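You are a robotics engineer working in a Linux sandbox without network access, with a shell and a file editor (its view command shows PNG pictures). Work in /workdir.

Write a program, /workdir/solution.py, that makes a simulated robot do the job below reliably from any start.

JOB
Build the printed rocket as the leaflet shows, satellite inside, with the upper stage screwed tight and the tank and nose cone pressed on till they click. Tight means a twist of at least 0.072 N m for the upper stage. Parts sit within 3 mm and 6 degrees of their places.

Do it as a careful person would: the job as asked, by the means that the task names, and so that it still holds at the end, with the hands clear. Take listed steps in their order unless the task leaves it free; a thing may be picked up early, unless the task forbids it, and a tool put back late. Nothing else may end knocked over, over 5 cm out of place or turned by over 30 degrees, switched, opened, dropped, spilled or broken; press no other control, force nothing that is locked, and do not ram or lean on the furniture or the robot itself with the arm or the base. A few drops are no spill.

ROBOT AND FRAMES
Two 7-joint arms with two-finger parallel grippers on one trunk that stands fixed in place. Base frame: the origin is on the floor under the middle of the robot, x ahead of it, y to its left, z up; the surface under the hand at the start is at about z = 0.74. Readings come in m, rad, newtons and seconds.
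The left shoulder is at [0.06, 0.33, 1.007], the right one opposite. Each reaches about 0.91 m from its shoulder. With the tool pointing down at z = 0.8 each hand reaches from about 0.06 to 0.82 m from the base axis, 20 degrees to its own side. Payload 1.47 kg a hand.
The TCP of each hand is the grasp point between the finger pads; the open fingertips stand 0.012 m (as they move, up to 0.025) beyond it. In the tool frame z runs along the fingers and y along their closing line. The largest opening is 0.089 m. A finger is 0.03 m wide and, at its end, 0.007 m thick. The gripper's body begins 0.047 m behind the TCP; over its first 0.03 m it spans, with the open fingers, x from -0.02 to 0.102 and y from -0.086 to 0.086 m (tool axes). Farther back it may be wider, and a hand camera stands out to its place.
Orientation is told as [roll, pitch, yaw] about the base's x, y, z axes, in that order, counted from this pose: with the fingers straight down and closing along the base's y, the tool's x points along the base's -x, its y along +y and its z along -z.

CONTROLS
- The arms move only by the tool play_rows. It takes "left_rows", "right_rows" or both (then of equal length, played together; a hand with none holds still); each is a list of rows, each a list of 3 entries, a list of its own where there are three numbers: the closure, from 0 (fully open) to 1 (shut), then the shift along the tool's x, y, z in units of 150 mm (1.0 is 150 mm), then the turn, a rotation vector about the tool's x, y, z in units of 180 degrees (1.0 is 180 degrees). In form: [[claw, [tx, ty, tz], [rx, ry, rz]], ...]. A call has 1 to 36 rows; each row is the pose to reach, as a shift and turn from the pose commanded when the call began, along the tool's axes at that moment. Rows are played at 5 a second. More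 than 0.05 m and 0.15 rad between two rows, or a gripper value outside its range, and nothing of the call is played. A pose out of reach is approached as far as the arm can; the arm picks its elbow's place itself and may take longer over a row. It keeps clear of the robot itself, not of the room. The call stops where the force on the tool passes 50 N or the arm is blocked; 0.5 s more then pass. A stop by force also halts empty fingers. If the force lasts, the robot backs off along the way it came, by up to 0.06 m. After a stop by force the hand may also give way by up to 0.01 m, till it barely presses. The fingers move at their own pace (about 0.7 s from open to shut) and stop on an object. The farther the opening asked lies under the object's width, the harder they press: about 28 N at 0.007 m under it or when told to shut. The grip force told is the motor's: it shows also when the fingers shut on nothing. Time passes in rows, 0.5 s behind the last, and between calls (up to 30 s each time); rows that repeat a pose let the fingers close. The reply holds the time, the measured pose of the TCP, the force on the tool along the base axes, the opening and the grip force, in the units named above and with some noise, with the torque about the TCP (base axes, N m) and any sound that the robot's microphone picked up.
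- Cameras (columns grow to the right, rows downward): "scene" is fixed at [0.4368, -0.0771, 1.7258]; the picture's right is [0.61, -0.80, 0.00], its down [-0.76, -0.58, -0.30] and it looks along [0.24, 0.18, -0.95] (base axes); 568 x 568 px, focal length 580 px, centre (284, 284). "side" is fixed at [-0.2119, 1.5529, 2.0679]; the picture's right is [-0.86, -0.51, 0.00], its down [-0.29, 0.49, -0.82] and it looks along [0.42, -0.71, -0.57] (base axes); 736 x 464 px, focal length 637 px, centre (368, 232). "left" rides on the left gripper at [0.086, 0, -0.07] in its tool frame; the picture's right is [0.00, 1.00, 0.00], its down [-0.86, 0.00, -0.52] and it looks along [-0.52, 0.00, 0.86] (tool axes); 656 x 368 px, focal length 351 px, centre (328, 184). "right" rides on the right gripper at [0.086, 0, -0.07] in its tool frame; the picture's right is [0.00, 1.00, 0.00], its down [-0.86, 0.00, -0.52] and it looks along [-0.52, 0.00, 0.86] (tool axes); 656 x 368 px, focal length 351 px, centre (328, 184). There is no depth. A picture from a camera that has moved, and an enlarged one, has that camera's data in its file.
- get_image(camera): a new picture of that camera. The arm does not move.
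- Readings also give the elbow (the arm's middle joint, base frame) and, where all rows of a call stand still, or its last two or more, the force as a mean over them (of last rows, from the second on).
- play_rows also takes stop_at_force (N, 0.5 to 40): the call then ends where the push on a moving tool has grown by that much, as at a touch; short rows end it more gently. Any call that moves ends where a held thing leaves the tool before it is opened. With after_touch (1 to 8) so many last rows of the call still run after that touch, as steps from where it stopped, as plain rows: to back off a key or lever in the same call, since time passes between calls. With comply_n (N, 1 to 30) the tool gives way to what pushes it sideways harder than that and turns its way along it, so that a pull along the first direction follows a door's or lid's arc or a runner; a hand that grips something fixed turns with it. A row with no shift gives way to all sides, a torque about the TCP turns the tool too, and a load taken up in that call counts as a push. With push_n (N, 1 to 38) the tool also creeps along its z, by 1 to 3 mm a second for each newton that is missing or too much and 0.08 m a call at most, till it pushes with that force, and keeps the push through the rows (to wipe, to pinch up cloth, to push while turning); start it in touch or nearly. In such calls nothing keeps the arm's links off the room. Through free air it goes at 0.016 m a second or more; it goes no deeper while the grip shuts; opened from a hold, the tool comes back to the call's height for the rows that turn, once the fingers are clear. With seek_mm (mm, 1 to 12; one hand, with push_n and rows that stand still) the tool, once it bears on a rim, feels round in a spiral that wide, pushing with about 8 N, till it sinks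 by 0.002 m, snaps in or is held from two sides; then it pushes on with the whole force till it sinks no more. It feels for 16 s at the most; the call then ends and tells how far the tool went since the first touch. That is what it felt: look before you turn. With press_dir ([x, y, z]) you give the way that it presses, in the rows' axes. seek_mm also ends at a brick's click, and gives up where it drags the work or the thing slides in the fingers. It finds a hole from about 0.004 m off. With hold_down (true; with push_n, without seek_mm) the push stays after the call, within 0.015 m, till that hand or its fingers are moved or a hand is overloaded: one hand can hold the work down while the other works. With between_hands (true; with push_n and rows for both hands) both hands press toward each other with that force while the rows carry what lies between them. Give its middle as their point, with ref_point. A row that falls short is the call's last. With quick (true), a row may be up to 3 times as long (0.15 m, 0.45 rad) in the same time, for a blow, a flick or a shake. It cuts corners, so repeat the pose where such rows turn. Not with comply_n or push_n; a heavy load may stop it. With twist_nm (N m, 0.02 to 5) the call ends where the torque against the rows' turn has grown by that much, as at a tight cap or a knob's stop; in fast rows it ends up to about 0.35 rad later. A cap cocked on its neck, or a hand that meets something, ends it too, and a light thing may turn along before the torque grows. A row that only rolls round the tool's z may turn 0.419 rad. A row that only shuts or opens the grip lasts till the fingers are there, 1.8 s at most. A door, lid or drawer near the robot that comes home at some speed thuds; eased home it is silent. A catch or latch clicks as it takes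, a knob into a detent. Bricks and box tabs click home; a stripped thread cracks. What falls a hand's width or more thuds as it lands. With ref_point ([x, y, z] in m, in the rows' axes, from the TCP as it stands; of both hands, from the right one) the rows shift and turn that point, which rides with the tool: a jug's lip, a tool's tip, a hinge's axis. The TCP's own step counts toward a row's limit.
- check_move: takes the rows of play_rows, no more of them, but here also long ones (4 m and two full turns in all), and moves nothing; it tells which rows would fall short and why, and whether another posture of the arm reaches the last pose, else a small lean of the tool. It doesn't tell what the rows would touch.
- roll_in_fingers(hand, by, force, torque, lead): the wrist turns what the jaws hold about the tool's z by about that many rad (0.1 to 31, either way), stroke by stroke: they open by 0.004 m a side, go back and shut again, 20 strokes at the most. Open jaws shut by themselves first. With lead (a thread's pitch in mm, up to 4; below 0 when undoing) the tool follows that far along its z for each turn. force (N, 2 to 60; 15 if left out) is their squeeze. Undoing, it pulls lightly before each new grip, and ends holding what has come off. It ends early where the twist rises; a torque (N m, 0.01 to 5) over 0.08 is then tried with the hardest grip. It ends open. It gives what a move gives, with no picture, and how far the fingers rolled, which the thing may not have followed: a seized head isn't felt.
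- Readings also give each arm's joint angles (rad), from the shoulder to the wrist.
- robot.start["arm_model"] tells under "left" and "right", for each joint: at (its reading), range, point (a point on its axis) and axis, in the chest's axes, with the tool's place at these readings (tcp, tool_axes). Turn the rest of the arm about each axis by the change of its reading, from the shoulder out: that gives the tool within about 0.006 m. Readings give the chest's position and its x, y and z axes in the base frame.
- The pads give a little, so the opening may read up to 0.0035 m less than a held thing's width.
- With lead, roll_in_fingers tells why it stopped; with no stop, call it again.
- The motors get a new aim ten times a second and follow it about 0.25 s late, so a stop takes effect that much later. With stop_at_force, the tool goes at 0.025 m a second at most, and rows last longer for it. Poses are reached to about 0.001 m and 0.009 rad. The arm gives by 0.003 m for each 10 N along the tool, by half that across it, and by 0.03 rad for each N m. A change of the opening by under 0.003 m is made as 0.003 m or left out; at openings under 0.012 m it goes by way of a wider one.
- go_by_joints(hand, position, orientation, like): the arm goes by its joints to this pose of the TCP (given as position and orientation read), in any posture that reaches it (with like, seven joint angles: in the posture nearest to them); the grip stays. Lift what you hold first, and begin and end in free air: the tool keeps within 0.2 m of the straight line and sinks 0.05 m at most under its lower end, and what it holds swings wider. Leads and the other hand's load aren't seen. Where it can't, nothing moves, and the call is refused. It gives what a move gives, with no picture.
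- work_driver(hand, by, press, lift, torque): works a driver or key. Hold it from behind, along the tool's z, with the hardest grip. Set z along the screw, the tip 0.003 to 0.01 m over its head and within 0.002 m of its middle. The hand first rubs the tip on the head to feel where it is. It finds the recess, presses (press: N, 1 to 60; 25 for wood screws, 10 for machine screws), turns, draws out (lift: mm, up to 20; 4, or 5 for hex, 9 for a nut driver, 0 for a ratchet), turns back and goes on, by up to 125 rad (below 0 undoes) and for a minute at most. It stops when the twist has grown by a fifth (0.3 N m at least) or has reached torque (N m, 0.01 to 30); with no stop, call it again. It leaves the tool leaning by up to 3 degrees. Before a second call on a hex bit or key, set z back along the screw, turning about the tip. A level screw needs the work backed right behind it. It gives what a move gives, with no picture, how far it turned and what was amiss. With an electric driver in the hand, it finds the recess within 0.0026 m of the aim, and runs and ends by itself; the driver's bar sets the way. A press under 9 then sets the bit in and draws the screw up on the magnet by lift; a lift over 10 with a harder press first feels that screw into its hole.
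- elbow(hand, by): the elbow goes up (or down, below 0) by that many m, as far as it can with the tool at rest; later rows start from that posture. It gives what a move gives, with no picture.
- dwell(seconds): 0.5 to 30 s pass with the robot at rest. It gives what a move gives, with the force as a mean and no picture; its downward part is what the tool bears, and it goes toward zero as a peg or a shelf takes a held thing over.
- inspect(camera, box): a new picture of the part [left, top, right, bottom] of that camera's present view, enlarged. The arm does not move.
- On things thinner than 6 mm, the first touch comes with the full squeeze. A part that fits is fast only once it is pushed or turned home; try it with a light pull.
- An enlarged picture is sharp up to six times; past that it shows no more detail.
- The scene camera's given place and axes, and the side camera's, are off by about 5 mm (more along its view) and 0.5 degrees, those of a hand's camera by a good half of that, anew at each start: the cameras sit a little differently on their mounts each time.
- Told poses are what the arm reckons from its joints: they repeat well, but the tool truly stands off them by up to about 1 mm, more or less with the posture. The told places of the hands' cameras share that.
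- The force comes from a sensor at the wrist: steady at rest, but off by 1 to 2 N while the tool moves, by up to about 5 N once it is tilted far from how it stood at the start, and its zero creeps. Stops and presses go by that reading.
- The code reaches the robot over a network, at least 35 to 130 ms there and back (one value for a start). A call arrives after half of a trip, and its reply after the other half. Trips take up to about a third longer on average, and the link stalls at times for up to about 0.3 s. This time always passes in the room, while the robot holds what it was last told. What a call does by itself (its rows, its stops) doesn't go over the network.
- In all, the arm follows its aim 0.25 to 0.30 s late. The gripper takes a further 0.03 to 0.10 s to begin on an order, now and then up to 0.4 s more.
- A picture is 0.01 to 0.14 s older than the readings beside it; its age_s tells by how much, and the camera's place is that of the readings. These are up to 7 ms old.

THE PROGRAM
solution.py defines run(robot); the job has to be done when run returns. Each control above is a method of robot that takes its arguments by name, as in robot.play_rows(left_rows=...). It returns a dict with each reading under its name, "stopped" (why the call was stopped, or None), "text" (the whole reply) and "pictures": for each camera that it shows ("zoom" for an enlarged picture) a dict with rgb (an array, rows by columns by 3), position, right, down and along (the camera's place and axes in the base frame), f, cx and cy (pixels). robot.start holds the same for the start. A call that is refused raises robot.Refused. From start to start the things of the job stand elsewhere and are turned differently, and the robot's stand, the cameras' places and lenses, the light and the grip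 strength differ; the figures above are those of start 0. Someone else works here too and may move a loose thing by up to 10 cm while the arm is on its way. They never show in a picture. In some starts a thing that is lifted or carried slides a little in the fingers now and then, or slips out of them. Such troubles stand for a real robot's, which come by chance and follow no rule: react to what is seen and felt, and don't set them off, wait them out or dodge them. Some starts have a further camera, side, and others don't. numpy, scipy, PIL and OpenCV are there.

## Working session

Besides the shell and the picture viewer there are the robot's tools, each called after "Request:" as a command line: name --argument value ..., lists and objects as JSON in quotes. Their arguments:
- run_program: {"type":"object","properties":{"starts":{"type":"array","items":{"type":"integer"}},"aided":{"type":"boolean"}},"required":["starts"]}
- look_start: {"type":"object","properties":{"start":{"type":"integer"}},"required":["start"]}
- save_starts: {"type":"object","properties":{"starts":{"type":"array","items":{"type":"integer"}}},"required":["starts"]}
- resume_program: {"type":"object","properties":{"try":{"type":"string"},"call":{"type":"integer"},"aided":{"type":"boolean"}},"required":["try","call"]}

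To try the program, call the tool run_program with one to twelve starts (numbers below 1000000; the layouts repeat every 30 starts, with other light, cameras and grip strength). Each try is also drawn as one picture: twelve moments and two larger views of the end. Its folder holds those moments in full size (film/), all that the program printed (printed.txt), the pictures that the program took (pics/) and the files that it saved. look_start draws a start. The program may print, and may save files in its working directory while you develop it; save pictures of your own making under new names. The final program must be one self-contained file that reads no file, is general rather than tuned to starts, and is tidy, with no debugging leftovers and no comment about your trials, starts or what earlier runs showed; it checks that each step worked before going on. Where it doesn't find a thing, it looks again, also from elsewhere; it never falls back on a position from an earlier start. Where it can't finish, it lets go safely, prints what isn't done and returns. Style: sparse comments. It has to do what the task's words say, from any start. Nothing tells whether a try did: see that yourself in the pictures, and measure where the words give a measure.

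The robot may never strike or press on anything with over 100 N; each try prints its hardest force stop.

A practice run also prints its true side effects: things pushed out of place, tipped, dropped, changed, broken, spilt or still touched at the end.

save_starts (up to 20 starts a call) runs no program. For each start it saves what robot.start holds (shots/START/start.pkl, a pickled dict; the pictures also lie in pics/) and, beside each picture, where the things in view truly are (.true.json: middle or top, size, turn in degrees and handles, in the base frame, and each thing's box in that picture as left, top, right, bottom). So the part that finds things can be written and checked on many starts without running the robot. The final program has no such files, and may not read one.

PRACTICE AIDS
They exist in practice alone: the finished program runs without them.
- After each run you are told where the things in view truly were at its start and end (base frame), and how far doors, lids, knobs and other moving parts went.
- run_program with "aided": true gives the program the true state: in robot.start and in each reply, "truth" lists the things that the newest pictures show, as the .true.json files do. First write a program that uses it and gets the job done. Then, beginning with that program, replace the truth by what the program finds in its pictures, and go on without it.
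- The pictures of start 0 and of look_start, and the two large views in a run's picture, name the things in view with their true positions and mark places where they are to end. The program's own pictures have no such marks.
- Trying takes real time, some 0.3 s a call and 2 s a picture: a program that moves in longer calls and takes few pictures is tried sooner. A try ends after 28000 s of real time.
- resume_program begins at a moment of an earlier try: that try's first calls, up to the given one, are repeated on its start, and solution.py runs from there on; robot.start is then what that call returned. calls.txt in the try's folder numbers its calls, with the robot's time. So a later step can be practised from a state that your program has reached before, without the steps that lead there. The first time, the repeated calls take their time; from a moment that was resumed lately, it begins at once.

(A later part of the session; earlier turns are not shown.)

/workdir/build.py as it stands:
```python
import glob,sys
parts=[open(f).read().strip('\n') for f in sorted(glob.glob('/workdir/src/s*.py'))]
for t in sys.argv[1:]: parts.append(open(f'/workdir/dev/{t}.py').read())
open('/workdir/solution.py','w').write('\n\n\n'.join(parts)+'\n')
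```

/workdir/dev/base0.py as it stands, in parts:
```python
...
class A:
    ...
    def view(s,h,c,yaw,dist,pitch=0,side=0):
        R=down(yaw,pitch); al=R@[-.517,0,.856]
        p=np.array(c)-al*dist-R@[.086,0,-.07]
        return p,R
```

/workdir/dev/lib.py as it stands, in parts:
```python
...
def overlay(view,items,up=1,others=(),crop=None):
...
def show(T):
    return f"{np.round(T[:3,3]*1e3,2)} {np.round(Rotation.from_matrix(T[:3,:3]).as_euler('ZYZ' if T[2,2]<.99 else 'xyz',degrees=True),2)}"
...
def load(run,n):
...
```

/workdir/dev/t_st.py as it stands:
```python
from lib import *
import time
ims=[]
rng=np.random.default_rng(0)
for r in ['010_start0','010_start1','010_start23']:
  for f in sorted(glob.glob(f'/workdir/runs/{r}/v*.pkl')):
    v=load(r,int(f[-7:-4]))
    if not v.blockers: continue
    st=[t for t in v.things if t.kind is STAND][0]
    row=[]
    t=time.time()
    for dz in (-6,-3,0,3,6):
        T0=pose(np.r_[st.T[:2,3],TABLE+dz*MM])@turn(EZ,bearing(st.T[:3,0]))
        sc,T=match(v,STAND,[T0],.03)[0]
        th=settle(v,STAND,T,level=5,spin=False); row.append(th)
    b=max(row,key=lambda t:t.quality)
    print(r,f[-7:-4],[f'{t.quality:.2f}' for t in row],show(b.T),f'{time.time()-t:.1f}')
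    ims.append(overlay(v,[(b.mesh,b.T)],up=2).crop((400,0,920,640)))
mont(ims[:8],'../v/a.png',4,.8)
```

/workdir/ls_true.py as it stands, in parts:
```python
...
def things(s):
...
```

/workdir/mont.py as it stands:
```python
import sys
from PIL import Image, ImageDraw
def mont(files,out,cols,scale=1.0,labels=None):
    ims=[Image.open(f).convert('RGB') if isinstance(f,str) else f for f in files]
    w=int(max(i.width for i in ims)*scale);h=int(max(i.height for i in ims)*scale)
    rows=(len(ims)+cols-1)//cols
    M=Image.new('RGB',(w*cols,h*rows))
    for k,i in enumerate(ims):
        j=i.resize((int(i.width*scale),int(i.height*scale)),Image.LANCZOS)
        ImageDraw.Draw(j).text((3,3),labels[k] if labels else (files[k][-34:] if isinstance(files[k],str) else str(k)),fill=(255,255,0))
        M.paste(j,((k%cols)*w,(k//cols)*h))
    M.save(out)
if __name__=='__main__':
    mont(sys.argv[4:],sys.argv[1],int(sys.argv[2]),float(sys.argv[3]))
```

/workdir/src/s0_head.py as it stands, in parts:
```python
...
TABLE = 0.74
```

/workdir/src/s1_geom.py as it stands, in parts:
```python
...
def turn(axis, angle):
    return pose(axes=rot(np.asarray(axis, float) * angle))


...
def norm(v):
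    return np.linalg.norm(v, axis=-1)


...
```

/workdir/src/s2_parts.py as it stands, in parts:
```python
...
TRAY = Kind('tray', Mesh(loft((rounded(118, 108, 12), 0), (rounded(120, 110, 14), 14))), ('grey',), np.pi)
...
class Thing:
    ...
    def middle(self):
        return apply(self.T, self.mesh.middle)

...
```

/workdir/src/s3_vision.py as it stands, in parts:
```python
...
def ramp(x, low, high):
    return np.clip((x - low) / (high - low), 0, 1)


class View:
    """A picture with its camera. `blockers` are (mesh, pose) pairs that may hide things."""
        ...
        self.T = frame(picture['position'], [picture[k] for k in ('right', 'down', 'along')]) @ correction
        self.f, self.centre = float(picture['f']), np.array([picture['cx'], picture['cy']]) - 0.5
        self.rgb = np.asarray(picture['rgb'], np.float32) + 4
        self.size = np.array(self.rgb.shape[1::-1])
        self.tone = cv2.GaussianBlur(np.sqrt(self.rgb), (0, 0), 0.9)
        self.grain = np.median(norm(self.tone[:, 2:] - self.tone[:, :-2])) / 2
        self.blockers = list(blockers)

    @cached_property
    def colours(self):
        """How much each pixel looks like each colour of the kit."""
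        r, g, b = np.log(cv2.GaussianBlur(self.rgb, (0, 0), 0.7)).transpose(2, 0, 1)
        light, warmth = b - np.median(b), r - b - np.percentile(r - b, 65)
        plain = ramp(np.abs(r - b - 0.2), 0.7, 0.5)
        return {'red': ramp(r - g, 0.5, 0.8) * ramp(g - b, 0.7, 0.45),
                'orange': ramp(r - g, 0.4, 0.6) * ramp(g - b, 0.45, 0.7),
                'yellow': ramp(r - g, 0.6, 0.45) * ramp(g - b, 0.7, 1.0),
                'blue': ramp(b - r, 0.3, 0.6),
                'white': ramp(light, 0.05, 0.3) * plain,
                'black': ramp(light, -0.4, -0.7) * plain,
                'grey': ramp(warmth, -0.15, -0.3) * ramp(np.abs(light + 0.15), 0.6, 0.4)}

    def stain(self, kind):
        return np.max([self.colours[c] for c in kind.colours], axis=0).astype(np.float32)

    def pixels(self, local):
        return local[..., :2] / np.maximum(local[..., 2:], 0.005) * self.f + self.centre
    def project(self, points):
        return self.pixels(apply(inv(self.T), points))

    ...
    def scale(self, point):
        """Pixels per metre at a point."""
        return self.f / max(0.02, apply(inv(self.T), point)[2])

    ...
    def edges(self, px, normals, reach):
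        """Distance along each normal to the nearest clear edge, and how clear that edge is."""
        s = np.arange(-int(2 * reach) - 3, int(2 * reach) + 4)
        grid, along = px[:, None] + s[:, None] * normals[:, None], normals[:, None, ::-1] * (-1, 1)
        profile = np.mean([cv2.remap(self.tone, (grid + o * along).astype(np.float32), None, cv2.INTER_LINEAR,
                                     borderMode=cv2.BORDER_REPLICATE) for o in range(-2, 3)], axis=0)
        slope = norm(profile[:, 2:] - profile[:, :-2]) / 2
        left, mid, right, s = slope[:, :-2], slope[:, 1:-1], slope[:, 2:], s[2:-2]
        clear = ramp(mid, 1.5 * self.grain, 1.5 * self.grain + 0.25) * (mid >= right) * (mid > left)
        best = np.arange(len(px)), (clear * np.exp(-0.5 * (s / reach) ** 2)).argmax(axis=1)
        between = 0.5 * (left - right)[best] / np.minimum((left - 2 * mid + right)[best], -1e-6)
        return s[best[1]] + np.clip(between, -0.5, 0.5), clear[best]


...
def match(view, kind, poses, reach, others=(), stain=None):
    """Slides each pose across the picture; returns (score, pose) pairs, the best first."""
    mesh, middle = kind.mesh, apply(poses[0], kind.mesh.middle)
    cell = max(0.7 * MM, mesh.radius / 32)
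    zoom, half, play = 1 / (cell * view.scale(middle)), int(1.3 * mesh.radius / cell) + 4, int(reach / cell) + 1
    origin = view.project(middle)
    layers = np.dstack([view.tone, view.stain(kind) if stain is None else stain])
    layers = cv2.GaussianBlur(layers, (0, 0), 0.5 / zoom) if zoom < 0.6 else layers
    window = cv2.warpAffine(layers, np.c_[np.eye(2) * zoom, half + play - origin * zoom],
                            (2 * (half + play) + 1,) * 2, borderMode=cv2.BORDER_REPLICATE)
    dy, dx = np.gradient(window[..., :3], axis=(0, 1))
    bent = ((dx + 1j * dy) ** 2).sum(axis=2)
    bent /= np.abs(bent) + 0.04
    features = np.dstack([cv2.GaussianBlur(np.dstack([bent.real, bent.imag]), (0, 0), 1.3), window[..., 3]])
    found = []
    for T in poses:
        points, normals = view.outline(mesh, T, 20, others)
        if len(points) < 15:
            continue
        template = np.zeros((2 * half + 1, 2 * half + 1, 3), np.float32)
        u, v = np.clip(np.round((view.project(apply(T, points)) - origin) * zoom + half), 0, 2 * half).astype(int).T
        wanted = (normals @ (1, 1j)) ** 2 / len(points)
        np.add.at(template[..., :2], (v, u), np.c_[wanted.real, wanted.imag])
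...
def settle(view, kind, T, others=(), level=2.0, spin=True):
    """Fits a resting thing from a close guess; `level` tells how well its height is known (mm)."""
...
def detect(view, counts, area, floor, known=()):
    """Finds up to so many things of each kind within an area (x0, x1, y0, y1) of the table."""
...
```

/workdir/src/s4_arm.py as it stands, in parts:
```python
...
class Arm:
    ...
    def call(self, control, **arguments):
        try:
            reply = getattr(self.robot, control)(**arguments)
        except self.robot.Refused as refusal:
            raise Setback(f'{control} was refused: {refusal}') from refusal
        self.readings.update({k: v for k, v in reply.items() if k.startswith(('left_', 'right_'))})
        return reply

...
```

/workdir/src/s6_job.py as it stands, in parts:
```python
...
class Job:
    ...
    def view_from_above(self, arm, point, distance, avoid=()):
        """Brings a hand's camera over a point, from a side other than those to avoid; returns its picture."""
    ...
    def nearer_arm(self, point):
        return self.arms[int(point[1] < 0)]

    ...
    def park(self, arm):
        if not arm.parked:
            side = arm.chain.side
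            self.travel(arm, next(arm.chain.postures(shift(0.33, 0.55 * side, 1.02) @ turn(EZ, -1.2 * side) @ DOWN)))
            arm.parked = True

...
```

View /workdir/v/a.png

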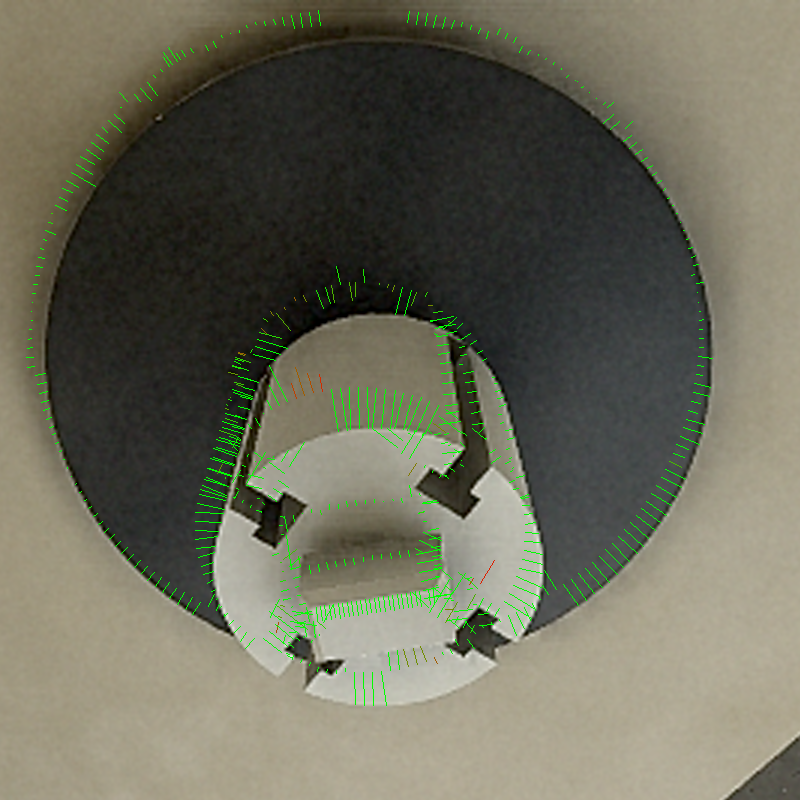

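```bash
cd /workdir && python3 - <<'E'
p='src/s3_vision.py'; s=open(p).read()
s=s.replace('''    def stain(self, kind):''','''    @cached_property
    def ridges(self):
        """Sharp edges as two channels that tell their direction, modulo a half turn. Soft shadows drop out."""
        dy, dx = np.gradient(self.tone, axis=(0, 1))
        doubled = ((dx + 1j * dy) ** 2).sum(axis=2)
        slope = np.sqrt(np.abs(doubled)).astype(np.float32)
        sharp = slope - cv2.morphologyEx(slope, cv2.MORPH_OPEN, np.ones((5, 5)))
        doubled *= ramp(sharp, self.grain, self.grain + 0.3) / (slope ** 2 + 1e-9)
        return np.dstack([doubled.real, doubled.imag]).astype(np.float32)

    def stain(self, kind):''')
s=s.replace('''        s = np.arange(-int(2 * reach) - 3, int(2 * reach) + 4)''','''        s = np.arange(-int(2 * reach) - 5, int(2 * reach) + 6)''')
s=s.replace('''        left, mid, right, s = slope[:, :-2], slope[:, 1:-1], slope[:, 2:], s[2:-2]
        clear = ramp(mid, 1.5 * self.grain, 1.5 * self.grain + 0.25) * (mid >= right) * (mid > left)
''','''        left, mid, right, s = slope[:, 2:-4], slope[:, 3:-3], slope[:, 4:-2], s[4:-4]
        sharp = mid - np.minimum(slope[:, :-6], slope[:, 6:])
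        clear = ramp(sharp, self.grain, self.grain + 0.2 + 0.05 * reach) * (mid >= right) * (mid > left)
''')
s=s.replace('''    layers = np.dstack([view.tone, view.stain(kind) if stain is None else stain])
    layers = cv2.GaussianBlur(layers, (0, 0), 0.5 / zoom) if zoom < 0.6 else layers
    window = cv2.warpAffine(layers, np.c_[np.eye(2) * zoom, half + play - origin * zoom],
                            (2 * (half + play) + 1,) * 2, borderMode=cv2.BORDER_REPLICATE)
    dy, dx = np.gradient(window[..., :3], axis=(0, 1))
    bent = ((dx + 1j * dy) ** 2).sum(axis=2)
    bent /= np.abs(bent) + 0.04
    features = np.dstack([cv2.GaussianBlur(np.dstack([bent.real, bent.imag]), (0, 0), 1.3), window[..., 3]])
''','''    ridges = cv2.GaussianBlur(view.ridges, (0, 0), 1 / zoom) * np.hypot(1, 0.7 / zoom)
    features = cv2.warpAffine(np.dstack([ridges, view.stain(kind) if stain is None else stain]),
                              np.c_[np.eye(2) * zoom, half + play - origin * zoom], (2 * (half + play) + 1,) * 2)
''')
open(p,'w').write(s)
E
cd dev && python3 t_st.py
```

```text
010_start0 005 ['0.87', '0.87', '0.87', '0.86', '0.87'] [600.69  62.65 739.85] [-0.29  0.09 34.11] 0.5
010_start0 008 ['0.85', '0.85', '0.85', '0.85', '0.85'] [599.92  64.38 738.82] [-0.32 -0.03 34.35] 0.4
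010_start0 019 ['0.85', '0.85', '0.85', '0.85', '0.85'] [389.07  -0.93 738.93] [-0.25 -0.19 44.72] 0.4
010_start0 021 ['0.86', '0.86', '0.86', '0.86', '0.86'] [388.57  -5.46 738.99] [ 0.06  0.21 44.72] 0.4
010_start0 023 ['0.85', '0.85', '0.85', '0.85', '0.85'] [384.41  -4.71 739.37] [ 0.29 -0.06 44.8 ] 0.4
010_start0 026 ['0.85', '0.85', '0.85', '0.85', '0.85'] [389.36  -5.69 742.46] [-0.02 -0.05 45.02] 0.4
010_start1 006 ['0.86', '0.86', '0.86', '0.86', '0.86'] [ 657.3  -100.94  745.01] [-0.4   0.26 48.14] 0.4
010_start1 009 ['0.86', '0.86', '0.86', '0.86', '0.86'] [ 655.16 -102.01  743.65] [ 0.02  0.46 48.34] 0.4
010_start1 021 ['0.83', '0.83', '0.83', '0.83', '0.83'] [385.78  -0.94 743.67] [ 0.04  0.46 45.21] 0.4
010_start23 005 ['0.83', '0.83', '0.83', '0.83', '0.83'] [636.29  56.02 734.14] [ -0.08  -0.11 -14.6 ] 0.4
010_start23 008 ['0.86', '0.86', '0.86', '0.86', '0.86'] [635.16  57.56 734.78] [ -0.11  -0.04 -14.46] 0.4
010_start23 018 ['0.86', '0.86', '0.86', '0.86', '0.86'] [390.12   0.05 735.6 ] [-0.01 -0.23 44.56] 0.4
010_start23 020 ['0.88', '0.88', '0.88', '0.88', '0.88'] [391.25   5.19 735.23] [-0.08  0.16 44.6 ] 0.4
```

```bash
cd /workdir && cat ls_true.py | head -30; python3 - <<'E'
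from ls_true import things
for s in range(30):
    T=things(s)
    print(s,' '.join(f"{t['name'].split()[-1][:4]}({t['centre'][0]:.2f},{t['centre'][1]:.2f}{',L' if t['tilt']>20 else ''})" for t in T if any(k in t['name'] for k in('stand','tank','cone','tray','upper','sate','collar'))), 'other:',set(t['name'] for t in T if not any(k in t['name'] for k in('stand','tank','cone','tray','upper','sate','collar','fin','booster'))))
E
```

```text
import json,glob,sys,pickle
import numpy as np
def things(s):
    out=[]
    for cam in ['scene','side','right','left']:
        try: d=json.load(open(f'shots/{s}/pics/000_{cam}.true.json'))
        except: continue
        for t in d['things']:
            if 'centre' not in t: 
                print('   ??',cam,t); continue
            if not any(o['name']==t['name'] and np.allclose(o['centre'],t['centre'],atol=.002) for o in out): out.append(t)
    return out
if __name__=='__main__':
  for s in range(30):
    T=things(s)
    d=pickle.load(open(f'shots/{s}/start.pkl','rb'))
    print('start',s,list(d['pictures']),d['left_position'],d['right_position'],d['chest position'])
    def f(n): return [ (t['centre'][:2],t.get('yaw'),t.get('tilt')) for t in T if t['name']==n]
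    for n in ['rocket stand','fin tray','rocket section tray','fuel tank','nose cone','upper stage','rocket collar','model satellite']:
        print('    ',n,*f(n),end=';')
    print()
    print('     others',[(t['name'],t['centre']) for t in T if t['name'] not in ['rocket stand','fin tray','rocket section tray','fuel tank','nose cone','upper stage','rocket collar','model satellite','rocket fin','rocket booster']], len(f('rocket fin')),len(f('rocket booster')), set((a[1],a[2]) for a in f('rocket fin')),set((a[1],a[2]) for a in f('rocket booster')))
0 stan(0.60,0.06) coll(0.75,-0.21) sate(0.60,-0.17) tank(0.74,-0.11) stag(0.64,-0.13) cone(0.62,-0.26,L) tray(0.68,-0.17) tray(0.68,0.28) other: set()
1 stan(0.66,-0.10) coll(0.69,-0.36) sate(0.54,-0.32) tank(0.67,-0.29,L) stag(0.59,-0.32) cone(0.63,-0.39,L) tray(0.62,0.12) tray(0.62,-0.32) other: set()
2 stan(0.68,0.05) coll(0.68,-0.21) sate(0.53,-0.17) tank(0.67,-0.12) stag(0.59,-0.12) cone(0.59,-0.18,L) tray(0.63,0.27) tray(0.61,-0.17) other: set()
3 stan(0.71,0.04) coll(0.74,-0.21) sate(0.59,-0.16) tank(0.73,-0.12) stag(0.64,-0.13) cone(0.65,-0.22) tray(0.67,-0.16) other: set()
4 stan(0.63,-0.05) coll(0.69,-0.34) sate(0.54,-0.27) tank(0.69,-0.23,L) stag(0.61,-0.24) cone(0.60,-0.32) tray(0.62,-0.27) tray(0.62,0.17) other: set()
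5 stan(0.63,-0.00) coll(0.73,-0.26) sate(0.58,-0.22) tank(0.72,-0.16) stag(0.64,-0.19) cone(0.64,-0.24,L) tray(0.68,0.23) other: {'wash basket', 'teal t-shirt'}
6 stan(0.60,0.05) coll(0.73,-0.24) sate(0.58,-0.17) tank(0.72,-0.12) stag(0.65,-0.13) cone(0.64,-0.23,L) other: set()
7 stan(0.71,0.07) coll(0.74,-0.23) sate(0.59,-0.17) tank(0.73,-0.11) stag(0.65,-0.15) cone(0.62,-0.23,L) other: set()
8 stan(0.57,-0.05) coll(0.69,-0.31) sate(0.54,-0.27) tank(0.69,-0.22) stag(0.60,-0.21) cone(0.61,-0.29,L) tray(0.62,-0.27) other: set()
9 stan(0.67,0.01) coll(0.75,-0.26) sate(0.59,-0.22) tank(0.74,-0.17) stag(0.61,-0.30) cone(0.69,-0.27,L) tray(0.68,-0.22) other: set()
10 stan(0.59,0.05) coll(0.67,-0.21) sate(0.52,-0.17) tank(0.67,-0.11) stag(0.58,-0.15) cone(0.57,-0.21,L) tray(0.60,-0.16) tray(0.64,0.27) other: set()
11 stan(0.57,0.01) coll(0.66,-0.23) sate(0.54,-0.21) tank(0.67,-0.16,L) stag(0.60,-0.16) cone(0.57,-0.26,L) tray(0.62,0.23) tray(0.62,-0.21) other: set()
12 stan(0.55,-0.04) coll(0.69,-0.31) sate(0.54,-0.27) tank(0.67,-0.23,L) stag(0.61,-0.24) cone(0.64,-0.35,L) tray(0.62,-0.27) tray(0.63,0.18) other: set()
13 stan(0.55,-0.06) coll(0.69,-0.31) sate(0.54,-0.27) tank(0.68,-0.23,L) stag(0.60,-0.21) cone(0.55,-0.33,L) tray(0.62,0.17) tray(0.62,-0.27) other: set()
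14 stan(0.65,0.06) coll(0.70,-0.23) sate(0.55,-0.17) tank(0.69,-0.11) stag(0.57,-0.12) cone(0.60,-0.19,L) tray(0.62,0.28) tray(0.63,-0.16) other: set()
15 stan(0.56,-0.04) coll(0.69,-0.31) sate(0.54,-0.27) tank(0.67,-0.24,L) stag(0.55,-0.21) cone(0.60,-0.32) tray(0.62,-0.27) tray(0.62,0.17) other: set()
16 stan(0.69,0.03) coll(0.74,-0.21) sate(0.59,-0.17) tank(0.74,-0.12) stag(0.67,-0.13) cone(0.63,-0.25,L) tray(0.68,0.28) other: set()
17 stan(0.57,-0.00) coll(0.67,-0.26) sate(0.54,-0.21) tank(0.68,-0.19,L) stag(0.60,-0.16) cone(0.60,-0.27) tray(0.62,-0.21) tray(0.62,0.23) other: set()
18 stan(0.68,0.08) coll(0.65,-0.24) sate(0.54,-0.16) tank(0.70,-0.13,L) stag(0.60,-0.11) cone(0.61,-0.18,L) tray(0.62,-0.16) tray(0.62,0.28) other: set()
19 stan(0.60,0.10) coll(0.69,-0.16) sate(0.54,-0.12) tank(0.69,-0.07) stag(0.56,-0.07) cone(0.63,-0.16,L) tray(0.62,-0.12) tray(0.62,0.33) other: set()
20 stan(0.67,0.04) coll(0.69,-0.22) sate(0.54,-0.17) tank(0.67,-0.14,L) stag(0.60,-0.14) cone(0.61,-0.21,L) tray(0.62,0.28) other: set()
21 stan(0.64,-0.04) coll(0.75,-0.35) sate(0.59,-0.27) tank(0.75,-0.25,L) stag(0.65,-0.24) cone(0.64,-0.34,L) tray(0.68,0.18) other: set()
22 stan(0.63,-0.05) coll(0.66,-0.29) sate(0.54,-0.27) tank(0.69,-0.22) stag(0.58,-0.22) cone(0.55,-0.32,L) tray(0.62,-0.27) tray(0.62,0.17) other: {'wash basket', 'teal t-shirt'}
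23 stan(0.64,0.06) coll(0.75,-0.22) sate(0.62,-0.17) tank(0.76,-0.14,L) stag(0.69,-0.12) cone(0.67,-0.21,L) other: set()
24 stan(0.57,-0.00) coll(0.69,-0.27) sate(0.54,-0.21) tank(0.69,-0.17) stag(0.62,-0.19) cone(0.64,-0.28,L) tray(0.62,0.23) other: {'wash basket', 'teal t-shirt'}
25 stan(0.58,-0.10) coll(0.68,-0.35) sate(0.54,-0.32) tank(0.69,-0.27) stag(0.60,-0.31) cone(0.60,-0.37) tray(0.62,-0.32) tray(0.63,0.13) other: set()
26 stan(0.54,0.08) coll(0.69,-0.21) sate(0.54,-0.17) tank(0.67,-0.14,L) stag(0.55,-0.12) cone(0.56,-0.22,L) tray(0.63,0.28) tray(0.62,-0.17) other: set()
27 stan(0.64,0.07) coll(0.74,-0.21) sate(0.59,-0.17) tank(0.74,-0.12) stag(0.64,-0.13) cone(0.66,-0.20,L) tray(0.68,-0.17) tray(0.68,0.28) other: set()
28 stan(0.69,0.01) coll(0.71,-0.24) sate(0.59,-0.21) tank(0.74,-0.17) stag(0.66,-0.16) cone(0.62,-0.29,L) other: set()
29 stan(0.62,0.06) coll(0.67,-0.25) sate(0.53,-0.16) tank(0.68,-0.12) stag(0.60,-0.11) cone(0.59,-0.20,L) tray(0.62,-0.16) tray(0.62,0.28) other: set()
```

```bash
cd /workdir && cat > dev/x2.py <<'E'
def run(robot):
    j = Job(robot)
    for arm in j.arms: j.park(arm)
    a = j.arms[0]
    view = View(a.call('get_image', camera='scene')['pictures']['scene'])
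    j.trays = detect(view, {TRAY: 2}, j.area, lambda p: TABLE)
    for t in j.trays:
        px = view.project(t.middle); h = .17 * view.scale(t.middle)
        View(a.call('inspect', camera='scene', box=[int(v) for v in np.clip(np.r_[px - h, px + h], 0, 567)])['pictures']['zoom'])
    for t in j.trays:
        arm = j.nearer_arm(t.middle)
        j.view_from_above(arm, np.r_[t.middle[:2], TABLE + .02], .29)
        j.park(arm)
E
python3 build.py tail x2
```

```text
(no output)
```

Request:
run_program --starts '[0,1,3,12,17,21,23,26]'

```text
start 0: the program ran to its end; ended at 20 s after 11 calls; force stops 0; side effects: none; picture: runs/011_start0/film.png
truly, at the start (base frame, m): rocket stand middle [0.598, 0.063, 0.783], turned 34.0 degrees; rocket fin middle [0.613, 0.316, 0.766], turned -90.0 degrees; rocket fin middle [0.697, 0.316, 0.766], turned -90.0 degrees; rocket fin middle [0.613, 0.226, 0.766], turned -90.0 degrees; rocket fin middle [0.697, 0.226, 0.766], turned -90.0 degrees; rocket booster middle [0.75, 0.32, 0.785], turned 0.0 degrees; rocket booster middle [0.75, 0.23, 0.785], turned 0.0 degrees; rocket collar middle [0.748, -0.209, 0.75], turned -86.0 degrees; model satellite middle [0.596, -0.172, 0.756], turned -86.0 degrees; fuel tank middle [0.738, -0.114, 0.786], turned -81.0 degrees; upper stage middle [0.64, -0.13, 0.764], turned 147.0 degrees; nose cone middle [0.621, -0.255, 0.763], turned 95.0 degrees; rocket section tray middle [0.679, -0.166, 0.747], turned -86.0 degrees; fin tray middle [0.675, 0.275, 0.748], turned -90.0 degrees
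truly, at the end (base frame, m): rocket stand middle [0.598, 0.063, 0.783], turned 34.0 degrees; rocket fin middle [0.613, 0.316, 0.766], turned -90.0 degrees; rocket fin middle [0.697, 0.316, 0.766], turned -90.0 degrees; rocket fin middle [0.613, 0.226, 0.766], turned -90.0 degrees; rocket fin middle [0.697, 0.226, 0.766], turned -90.0 degrees; rocket booster middle [0.75, 0.32, 0.785], turned 0.0 degrees; rocket booster middle [0.75, 0.23, 0.785], turned 0.0 degrees; rocket collar middle [0.748, -0.209, 0.75], turned -86.0 degrees; model satellite middle [0.596, -0.172, 0.756], turned -86.0 degrees; fuel tank middle [0.738, -0.114, 0.786], turned -81.0 degrees; upper stage middle [0.64, -0.13, 0.764], turned 147.0 degrees; nose cone middle [0.621, -0.255, 0.763], turned 95.0 degrees
[3 10s] detect 0.7s tra1.07 tra1.10

start 1: the program ran to its end; ended at 22 s after 11 calls; force stops 0; side effects: none; picture: runs/011_start1/film.png
truly, at the start (base frame, m): rocket stand middle [0.655, -0.097, 0.783], turned -131.0 degrees; rocket fin middle [0.563, 0.167, 0.766], turned -90.0 degrees; rocket fin middle [0.647, 0.167, 0.766], turned -90.0 degrees; rocket fin middle [0.563, 0.077, 0.766], turned -90.0 degrees; rocket fin middle [0.647, 0.077, 0.766], turned -90.0 degrees; rocket booster middle [0.7, 0.17, 0.785], turned 0.0 degrees; rocket booster middle [0.7, 0.08, 0.785], turned 0.0 degrees; rocket collar middle [0.691, -0.363, 0.75], turned -90.0 degrees; model satellite middle [0.541, -0.315, 0.756], turned -90.0 degrees; fuel tank middle [0.672, -0.291, 0.768], turned 19.0 degrees; upper stage middle [0.586, -0.319, 0.764], turned 1.0 degrees; nose cone middle [0.634, -0.389, 0.762], turned 6.0 degrees; fin tray middle [0.625, 0.125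, 0.748], turned -90.0 degrees; rocket section tray middle [0.625, -0.315, 0.747], turned -90.0 degrees
truly, at the end (base frame, m): rocket stand middle [0.655, -0.097, 0.783], turned -131.0 degrees; rocket fin middle [0.563, 0.167, 0.766], turned -90.0 degrees; rocket fin middle [0.647, 0.167, 0.766], turned -90.0 degrees; rocket fin middle [0.563, 0.077, 0.766], turned -90.0 degrees; rocket fin middle [0.647, 0.077, 0.766], turned -90.0 degrees; rocket booster middle [0.7, 0.17, 0.785], turned 0.0 degrees; rocket booster middle [0.7, 0.08, 0.785], turned 0.0 degrees; rocket collar middle [0.691, -0.363, 0.75], turned -90.0 degrees; model satellite middle [0.541, -0.315, 0.756], turned -90.0 degrees; fuel tank middle [0.672, -0.291, 0.768], turned 19.0 degrees; upper stage middle [0.586, -0.319, 0.764], turned 1.0 degrees; nose cone middle [0.634, -0.389, 0.762], turned 6.0 degrees
[3 10s] detect 0.8s tra1.22 tra1.20

start 3: the program ran to its end; ended at 16 s after 11 calls; force stops 0; side effects: none; picture: runs/011_start3/film.png
truly, at the start (base frame, m): rocket stand middle [0.714, 0.037, 0.783], turned 179.0 degrees; rocket fin middle [0.613, 0.317, 0.766], turned -90.0 degrees; rocket fin middle [0.697, 0.317, 0.766], turned -90.0 degrees; rocket fin middle [0.613, 0.227, 0.766], turned -90.0 degrees; rocket fin middle [0.697, 0.227, 0.766], turned -90.0 degrees; rocket booster middle [0.75, 0.32, 0.785], turned 0.0 degrees; rocket booster middle [0.75, 0.23, 0.785], turned 0.0 degrees; rocket collar middle [0.739, -0.212, 0.75], turned -90.0 degrees; model satellite middle [0.589, -0.163, 0.756], turned -90.0 degrees; fuel tank middle [0.735, -0.116, 0.786], turned -85.0 degrees; upper stage middle [0.641, -0.131, 0.764], turned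 6.0 degrees; nose cone middle [0.653, -0.216, 0.773], turned -90.0 degrees; rocket section tray middle [0.673, -0.164, 0.747], turned -90.0 degrees
truly, at the end (base frame, m): rocket stand middle [0.714, 0.037, 0.783], turned 179.0 degrees; rocket fin middle [0.613, 0.317, 0.766], turned -90.0 degrees; rocket fin middle [0.697, 0.317, 0.766], turned -90.0 degrees; rocket fin middle [0.613, 0.227, 0.766], turned -90.0 degrees; rocket fin middle [0.697, 0.227, 0.766], turned -90.0 degrees; rocket booster middle [0.75, 0.32, 0.785], turned 0.0 degrees; rocket booster middle [0.75, 0.23, 0.785], turned 0.0 degrees; rocket collar middle [0.739, -0.212, 0.75], turned -90.0 degrees; model satellite middle [0.589, -0.163, 0.756], turned -90.0 degrees; fuel tank middle [0.735, -0.116, 0.786], turned -85.0 degrees; upper stage middle [0.641, -0.131, 0.764], turned 6.0 degrees; nose cone middle [0.653, -0.216, 0.773], turned -90.0 degrees
[3 7s] detect 0.6s tra1.35 tra1.18

start 12: the program ran to its end; ended at 19 s after 11 calls; force stops 0; side effects: none; picture: runs/011_start12/film.png
truly, at the start (base frame, m): rocket stand middle [0.554, -0.044, 0.783], turned 137.0 degrees; rocket fin middle [0.567, 0.222, 0.766], turned -91.0 degrees; rocket fin middle [0.651, 0.221, 0.766], turned -91.0 degrees; rocket fin middle [0.566, 0.132, 0.766], turned -91.0 degrees; rocket fin middle [0.65, 0.131, 0.766], turned -91.0 degrees; rocket booster middle [0.704, 0.224, 0.785], turned -1.0 degrees; rocket booster middle [0.703, 0.134, 0.785], turned -1.0 degrees; rocket collar middle [0.691, -0.313, 0.75], turned -90.0 degrees; model satellite middle [0.541, -0.265, 0.756], turned -90.0 degrees; fuel tank middle [0.673, -0.229, 0.768], turned -177.0 degrees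; upper stage middle [0.613, -0.245, 0.764], turned 11.0 degrees; nose cone middle [0.641, -0.351, 0.762], turned 5.0 degrees; rocket section tray middle [0.625, -0.265, 0.747], turned -90.0 degrees; fin tray middle [0.628, 0.18, 0.748], turned -91.0 degrees
truly, at the end (base frame, m): rocket stand middle [0.554, -0.044, 0.783], turned 137.0 degrees; rocket fin middle [0.567, 0.222, 0.766], turned -91.0 degrees; rocket fin middle [0.651, 0.221, 0.766], turned -91.0 degrees; rocket fin middle [0.566, 0.132, 0.766], turned -91.0 degrees; rocket fin middle [0.65, 0.131, 0.766], turned -91.0 degrees; rocket booster middle [0.704, 0.224, 0.785], turned -1.0 degrees; rocket booster middle [0.703, 0.134, 0.785], turned -1.0 degrees; rocket collar middle [0.691, -0.313, 0.75], turned -90.0 degrees; model satellite middle [0.541, -0.265, 0.756], turned -90.0 degrees; fuel tank middle [0.673, -0.229, 0.768], turned -177.0 degrees; upper stage middle [0.613, -0.245, 0.764], turned 11.0 degrees; nose cone middle [0.641, -0.351, 0.762], turned 5.0 degrees
[3 10s] detect 0.8s tra1.14 tra1.17

start 17: the program ran to its end; ended at 21 s after 11 calls; force stops 0; side effects: none; picture: runs/011_start17/film.png
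truly, at the start (base frame, m): rocket stand middle [0.575, -0.003, 0.783], turned 150.0 degrees; rocket fin middle [0.563, 0.267, 0.766], turned -90.0 degrees; rocket fin middle [0.647, 0.267, 0.766], turned -90.0 degrees; rocket fin middle [0.563, 0.177, 0.766], turned -90.0 degrees; rocket fin middle [0.647, 0.177, 0.766], turned -90.0 degrees; rocket booster middle [0.7, 0.27, 0.785], turned 0.0 degrees; rocket booster middle [0.7, 0.18, 0.785], turned 0.0 degrees; rocket collar middle [0.669, -0.262, 0.75], turned -172.0 degrees; model satellite middle [0.541, -0.215, 0.756], turned -90.0 degrees; fuel tank middle [0.677, -0.193, 0.768], turned -160.0 degrees; upper stage middle [0.605, -0.163, 0.764], turned -90.0 degrees; nose cone middle [0.605, -0.267, 0.773], turned -90.0 degrees; rocket section tray middle [0.625, -0.215, 0.747], turned -90.0 degrees; fin tray middle [0.625, 0.225, 0.748], turned -90.0 degrees
truly, at the end (base frame, m): rocket stand middle [0.575, -0.003, 0.783], turned 150.0 degrees; rocket fin middle [0.563, 0.267, 0.766], turned -90.0 degrees; rocket fin middle [0.647, 0.267, 0.766], turned -90.0 degrees; rocket fin middle [0.563, 0.177, 0.766], turned -90.0 degrees; rocket fin middle [0.647, 0.177, 0.766], turned -90.0 degrees; rocket booster middle [0.7, 0.27, 0.785], turned 0.0 degrees; rocket booster middle [0.7, 0.18, 0.785], turned 0.0 degrees; rocket collar middle [0.669, -0.262, 0.75], turned -172.0 degrees; model satellite middle [0.541, -0.215, 0.756], turned -90.0 degrees; fuel tank middle [0.677, -0.193, 0.768], turned -160.0 degrees; upper stage middle [0.605, -0.163, 0.764], turned -90.0 degrees; nose cone middle [0.605, -0.267, 0.773], turned -90.0 degrees
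[3 10s] detect 0.6s tra1.32 tra1.09

start 21: the program ran to its end; ended at 18 s after 11 calls; force stops 0; side effects: none; picture: runs/011_start21/film.png
truly, at the start (base frame, m): rocket stand middle [0.64, -0.042, 0.783], turned 29.0 degrees; rocket fin middle [0.616, 0.221, 0.766], turned -90.0 degrees; rocket fin middle [0.7, 0.22, 0.766], turned -90.0 degrees; rocket fin middle [0.616, 0.131, 0.766], turned -90.0 degrees; rocket fin middle [0.7, 0.13, 0.766], turned -90.0 degrees; rocket booster middle [0.753, 0.224, 0.785], turned 0.0 degrees; rocket booster middle [0.753, 0.134, 0.785], turned 0.0 degrees; rocket collar middle [0.746, -0.347, 0.75], turned -147.0 degrees; model satellite middle [0.591, -0.265, 0.756], turned -90.0 degrees; fuel tank middle [0.747, -0.246, 0.768], turned -42.0 degrees; upper stage middle [0.649, -0.244, 0.764], turned 35.0 degrees; nose cone middle [0.641, -0.34, 0.762], turned 128.0 degrees; fin tray middle [0.678, 0.179, 0.748], turned -90.0 degrees
truly, at the end (base frame, m): rocket stand middle [0.64, -0.042, 0.783], turned 29.0 degrees; rocket fin middle [0.616, 0.221, 0.766], turned -90.0 degrees; rocket fin middle [0.7, 0.22, 0.766], turned -90.0 degrees; rocket fin middle [0.616, 0.131, 0.766], turned -90.0 degrees; rocket fin middle [0.7, 0.13, 0.766], turned -90.0 degrees; rocket booster middle [0.753, 0.224, 0.785], turned 0.0 degrees; rocket booster middle [0.753, 0.134, 0.785], turned 0.0 degrees; rocket collar middle [0.746, -0.347, 0.75], turned -147.0 degrees; model satellite middle [0.591, -0.265, 0.756], turned -90.0 degrees; fuel tank middle [0.747, -0.246, 0.768], turned -42.0 degrees; upper stage middle [0.649, -0.244, 0.764], turned 35.0 degrees; nose cone middle [0.641, -0.34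, 0.762], turned 128.0 degrees
[3 7s] detect 0.7s tra1.04 tra1.05

start 23: the program ran to its end; ended at 15 s after 11 calls; force stops 0; side effects: none; picture: runs/011_start23/film.png
truly, at the start (base frame, m): rocket stand middle [0.638, 0.055, 0.783], turned -14.0 degrees; rocket fin middle [0.663, 0.317, 0.766], turned -90.0 degrees; rocket fin middle [0.747, 0.317, 0.766], turned -90.0 degrees; rocket fin middle [0.663, 0.227, 0.766], turned -90.0 degrees; rocket fin middle [0.747, 0.227, 0.766], turned -90.0 degrees; rocket booster middle [0.8, 0.32, 0.785], turned 0.0 degrees; rocket booster middle [0.8, 0.23, 0.785], turned 0.0 degrees; rocket collar middle [0.754, -0.216, 0.75], turned 111.0 degrees; model satellite middle [0.625, -0.169, 0.756], turned -90.0 degrees; fuel tank middle [0.755, -0.14, 0.768], turned -7.0 degrees; upper stage middle [0.689, -0.116, 0.764], turned -90.0 degrees; nose cone middle [0.673, -0.211, 0.762], turned -112.0 degrees
truly, at the end (base frame, m): rocket stand middle [0.638, 0.055, 0.783], turned -14.0 degrees; rocket fin middle [0.663, 0.317, 0.766], turned -90.0 degrees; rocket fin middle [0.747, 0.317, 0.766], turned -90.0 degrees; rocket fin middle [0.663, 0.227, 0.766], turned -90.0 degrees; rocket fin middle [0.747, 0.227, 0.766], turned -90.0 degrees; rocket booster middle [0.8, 0.32, 0.785], turned 0.0 degrees; rocket booster middle [0.8, 0.23, 0.785], turned 0.0 degrees; rocket collar middle [0.754, -0.216, 0.75], turned 111.0 degrees; model satellite middle [0.625, -0.169, 0.756], turned -90.0 degrees; fuel tank middle [0.755, -0.14, 0.768], turned -7.0 degrees; upper stage middle [0.689, -0.116, 0.764], turned -90.0 degrees; nose cone middle [0.673, -0.211, 0.762], turned -112.0 degrees
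[3 4s] detect 0.9s tra1.20 tra1.08

start 26: the program ran to its end; ended at 21 s after 11 calls; force stops 0; side effects: none; picture: runs/011_start26/film.png
truly, at the start (base frame, m): rocket stand middle [0.535, 0.082, 0.783], turned -2.0 degrees; rocket fin middle [0.566, 0.322, 0.766], turned -91.0 degrees; rocket fin middle [0.65, 0.319, 0.766], turned -91.0 degrees; rocket fin middle [0.564, 0.232, 0.766], turned -91.0 degrees; rocket fin middle [0.648, 0.229, 0.766], turned -91.0 degrees; rocket booster middle [0.703, 0.322, 0.785], turned -1.0 degrees; rocket booster middle [0.701, 0.232, 0.785], turned -1.0 degrees; rocket collar middle [0.691, -0.213, 0.75], turned -90.0 degrees; model satellite middle [0.541, -0.165, 0.756], turned -90.0 degrees; fuel tank middle [0.674, -0.137, 0.768], turned -133.0 degrees; upper stage middle [0.554, -0.121, 0.764], turned 20.0 degrees; nose cone middle [0.556, -0.216, 0.762], turned -150.0 degrees; fin tray middle [0.627, 0.279, 0.748], turned -91.0 degrees; rocket section tray middle [0.625, -0.165, 0.747], turned -90.0 degrees
truly, at the end (base frame, m): rocket stand middle [0.535, 0.082, 0.783], turned -2.0 degrees; rocket fin middle [0.566, 0.322, 0.766], turned -91.0 degrees; rocket fin middle [0.65, 0.319, 0.766], turned -91.0 degrees; rocket fin middle [0.564, 0.232, 0.766], turned -91.0 degrees; rocket fin middle [0.648, 0.229, 0.766], turned -91.0 degrees; rocket booster middle [0.703, 0.322, 0.785], turned -1.0 degrees; rocket booster middle [0.701, 0.232, 0.785], turned -1.0 degrees; rocket collar middle [0.691, -0.213, 0.75], turned -90.0 degrees; model satellite middle [0.541, -0.165, 0.756], turned -90.0 degrees; fuel tank middle [0.674, -0.137, 0.768], turned -133.0 degrees; upper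 stage middle [0.554, -0.121, 0.764], turned 20.0 degrees; nose cone middle [0.556, -0.216, 0.762], turned -150.0 degrees
[3 11s] detect 0.7s tra1.33 tra0.87
```

```bash
cd /workdir; ls runs/011_start1/*.pkl; cd dev; python3 - <<'E'
from lib import *
ims=[]
for s in (1,21,26):
  for f in sorted(glob.glob(f'/workdir/runs/011_start{s}/v*.pkl'))[1:]:
    v=load(f'011_start{s}',int(f[-7:-4])); im=overlay(v,[]); ims.append(im if im.height==im.width else im.crop((80,0,576,368)))
mont(ims,'../v/a.png',4,.7)
E
```

```text
runs/011_start1/v003.pkl
runs/011_start1/v004.pkl
runs/011_start1/v005.pkl
runs/011_start1/v007.pkl
runs/011_start1/v010.pkl
```

View /workdir/v/a.png

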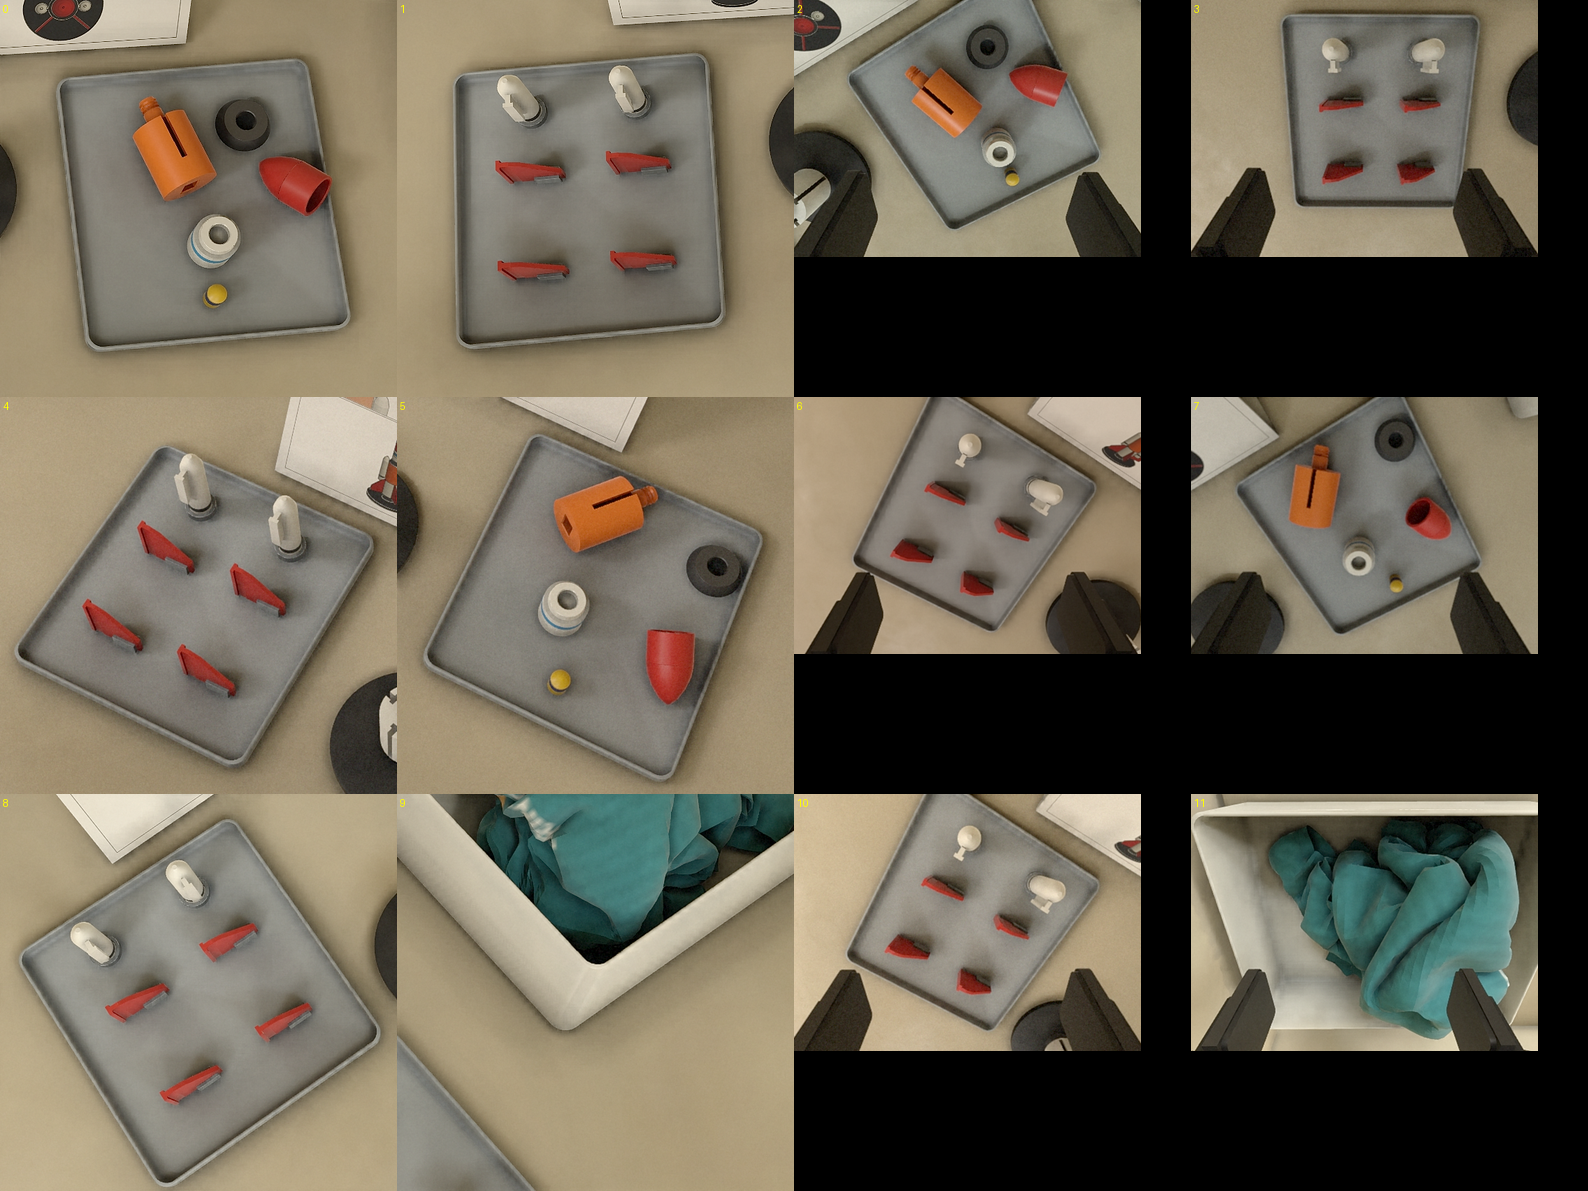

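```bash
cd /workdir/dev && cat > t_tray.py <<'E'
from lib import *
from t_plan import world
ims=[]
for s,n in ((1,4),(21,4)):
    v=load(f'011_start{s}',n); t=min([t for t in v.things if t.kind is TRAY],key=lambda t:norm(v.project(t.middle)-v.centre))
    th=settle(v,TRAY,t.T,level=5); print(show(th.T),th.quality)
    im=overlay(v,[(th.mesh,th.T)],up=1.4); ims.append(im)
mont(ims,'../v/a.png',2)
E
python3 t_tray.py
```

```text
[ 624.46 -303.19  724.42] [0.4  0.19 0.05] 0.9150197067250578
[682.81 186.59 724.36] [-0.88 -0.23 -0.26] 0.762641329015553Traceback (most recent call last):
  File "/workdir/dev/t_tray.py", line 8, in <module>
    mont(ims,'../v/a.png',2)
    ~~~~^^^^^^^^^^^^^^^^^^^^
  File "/workdir/mont.py", line 12, in mont
    M.save(out)
    ~~~~~~^^^^^
    fp = builtins.open(filename, "w+b")
FileNotFoundError: [Errno 2] No such file or directory: '../v/a.png'
```

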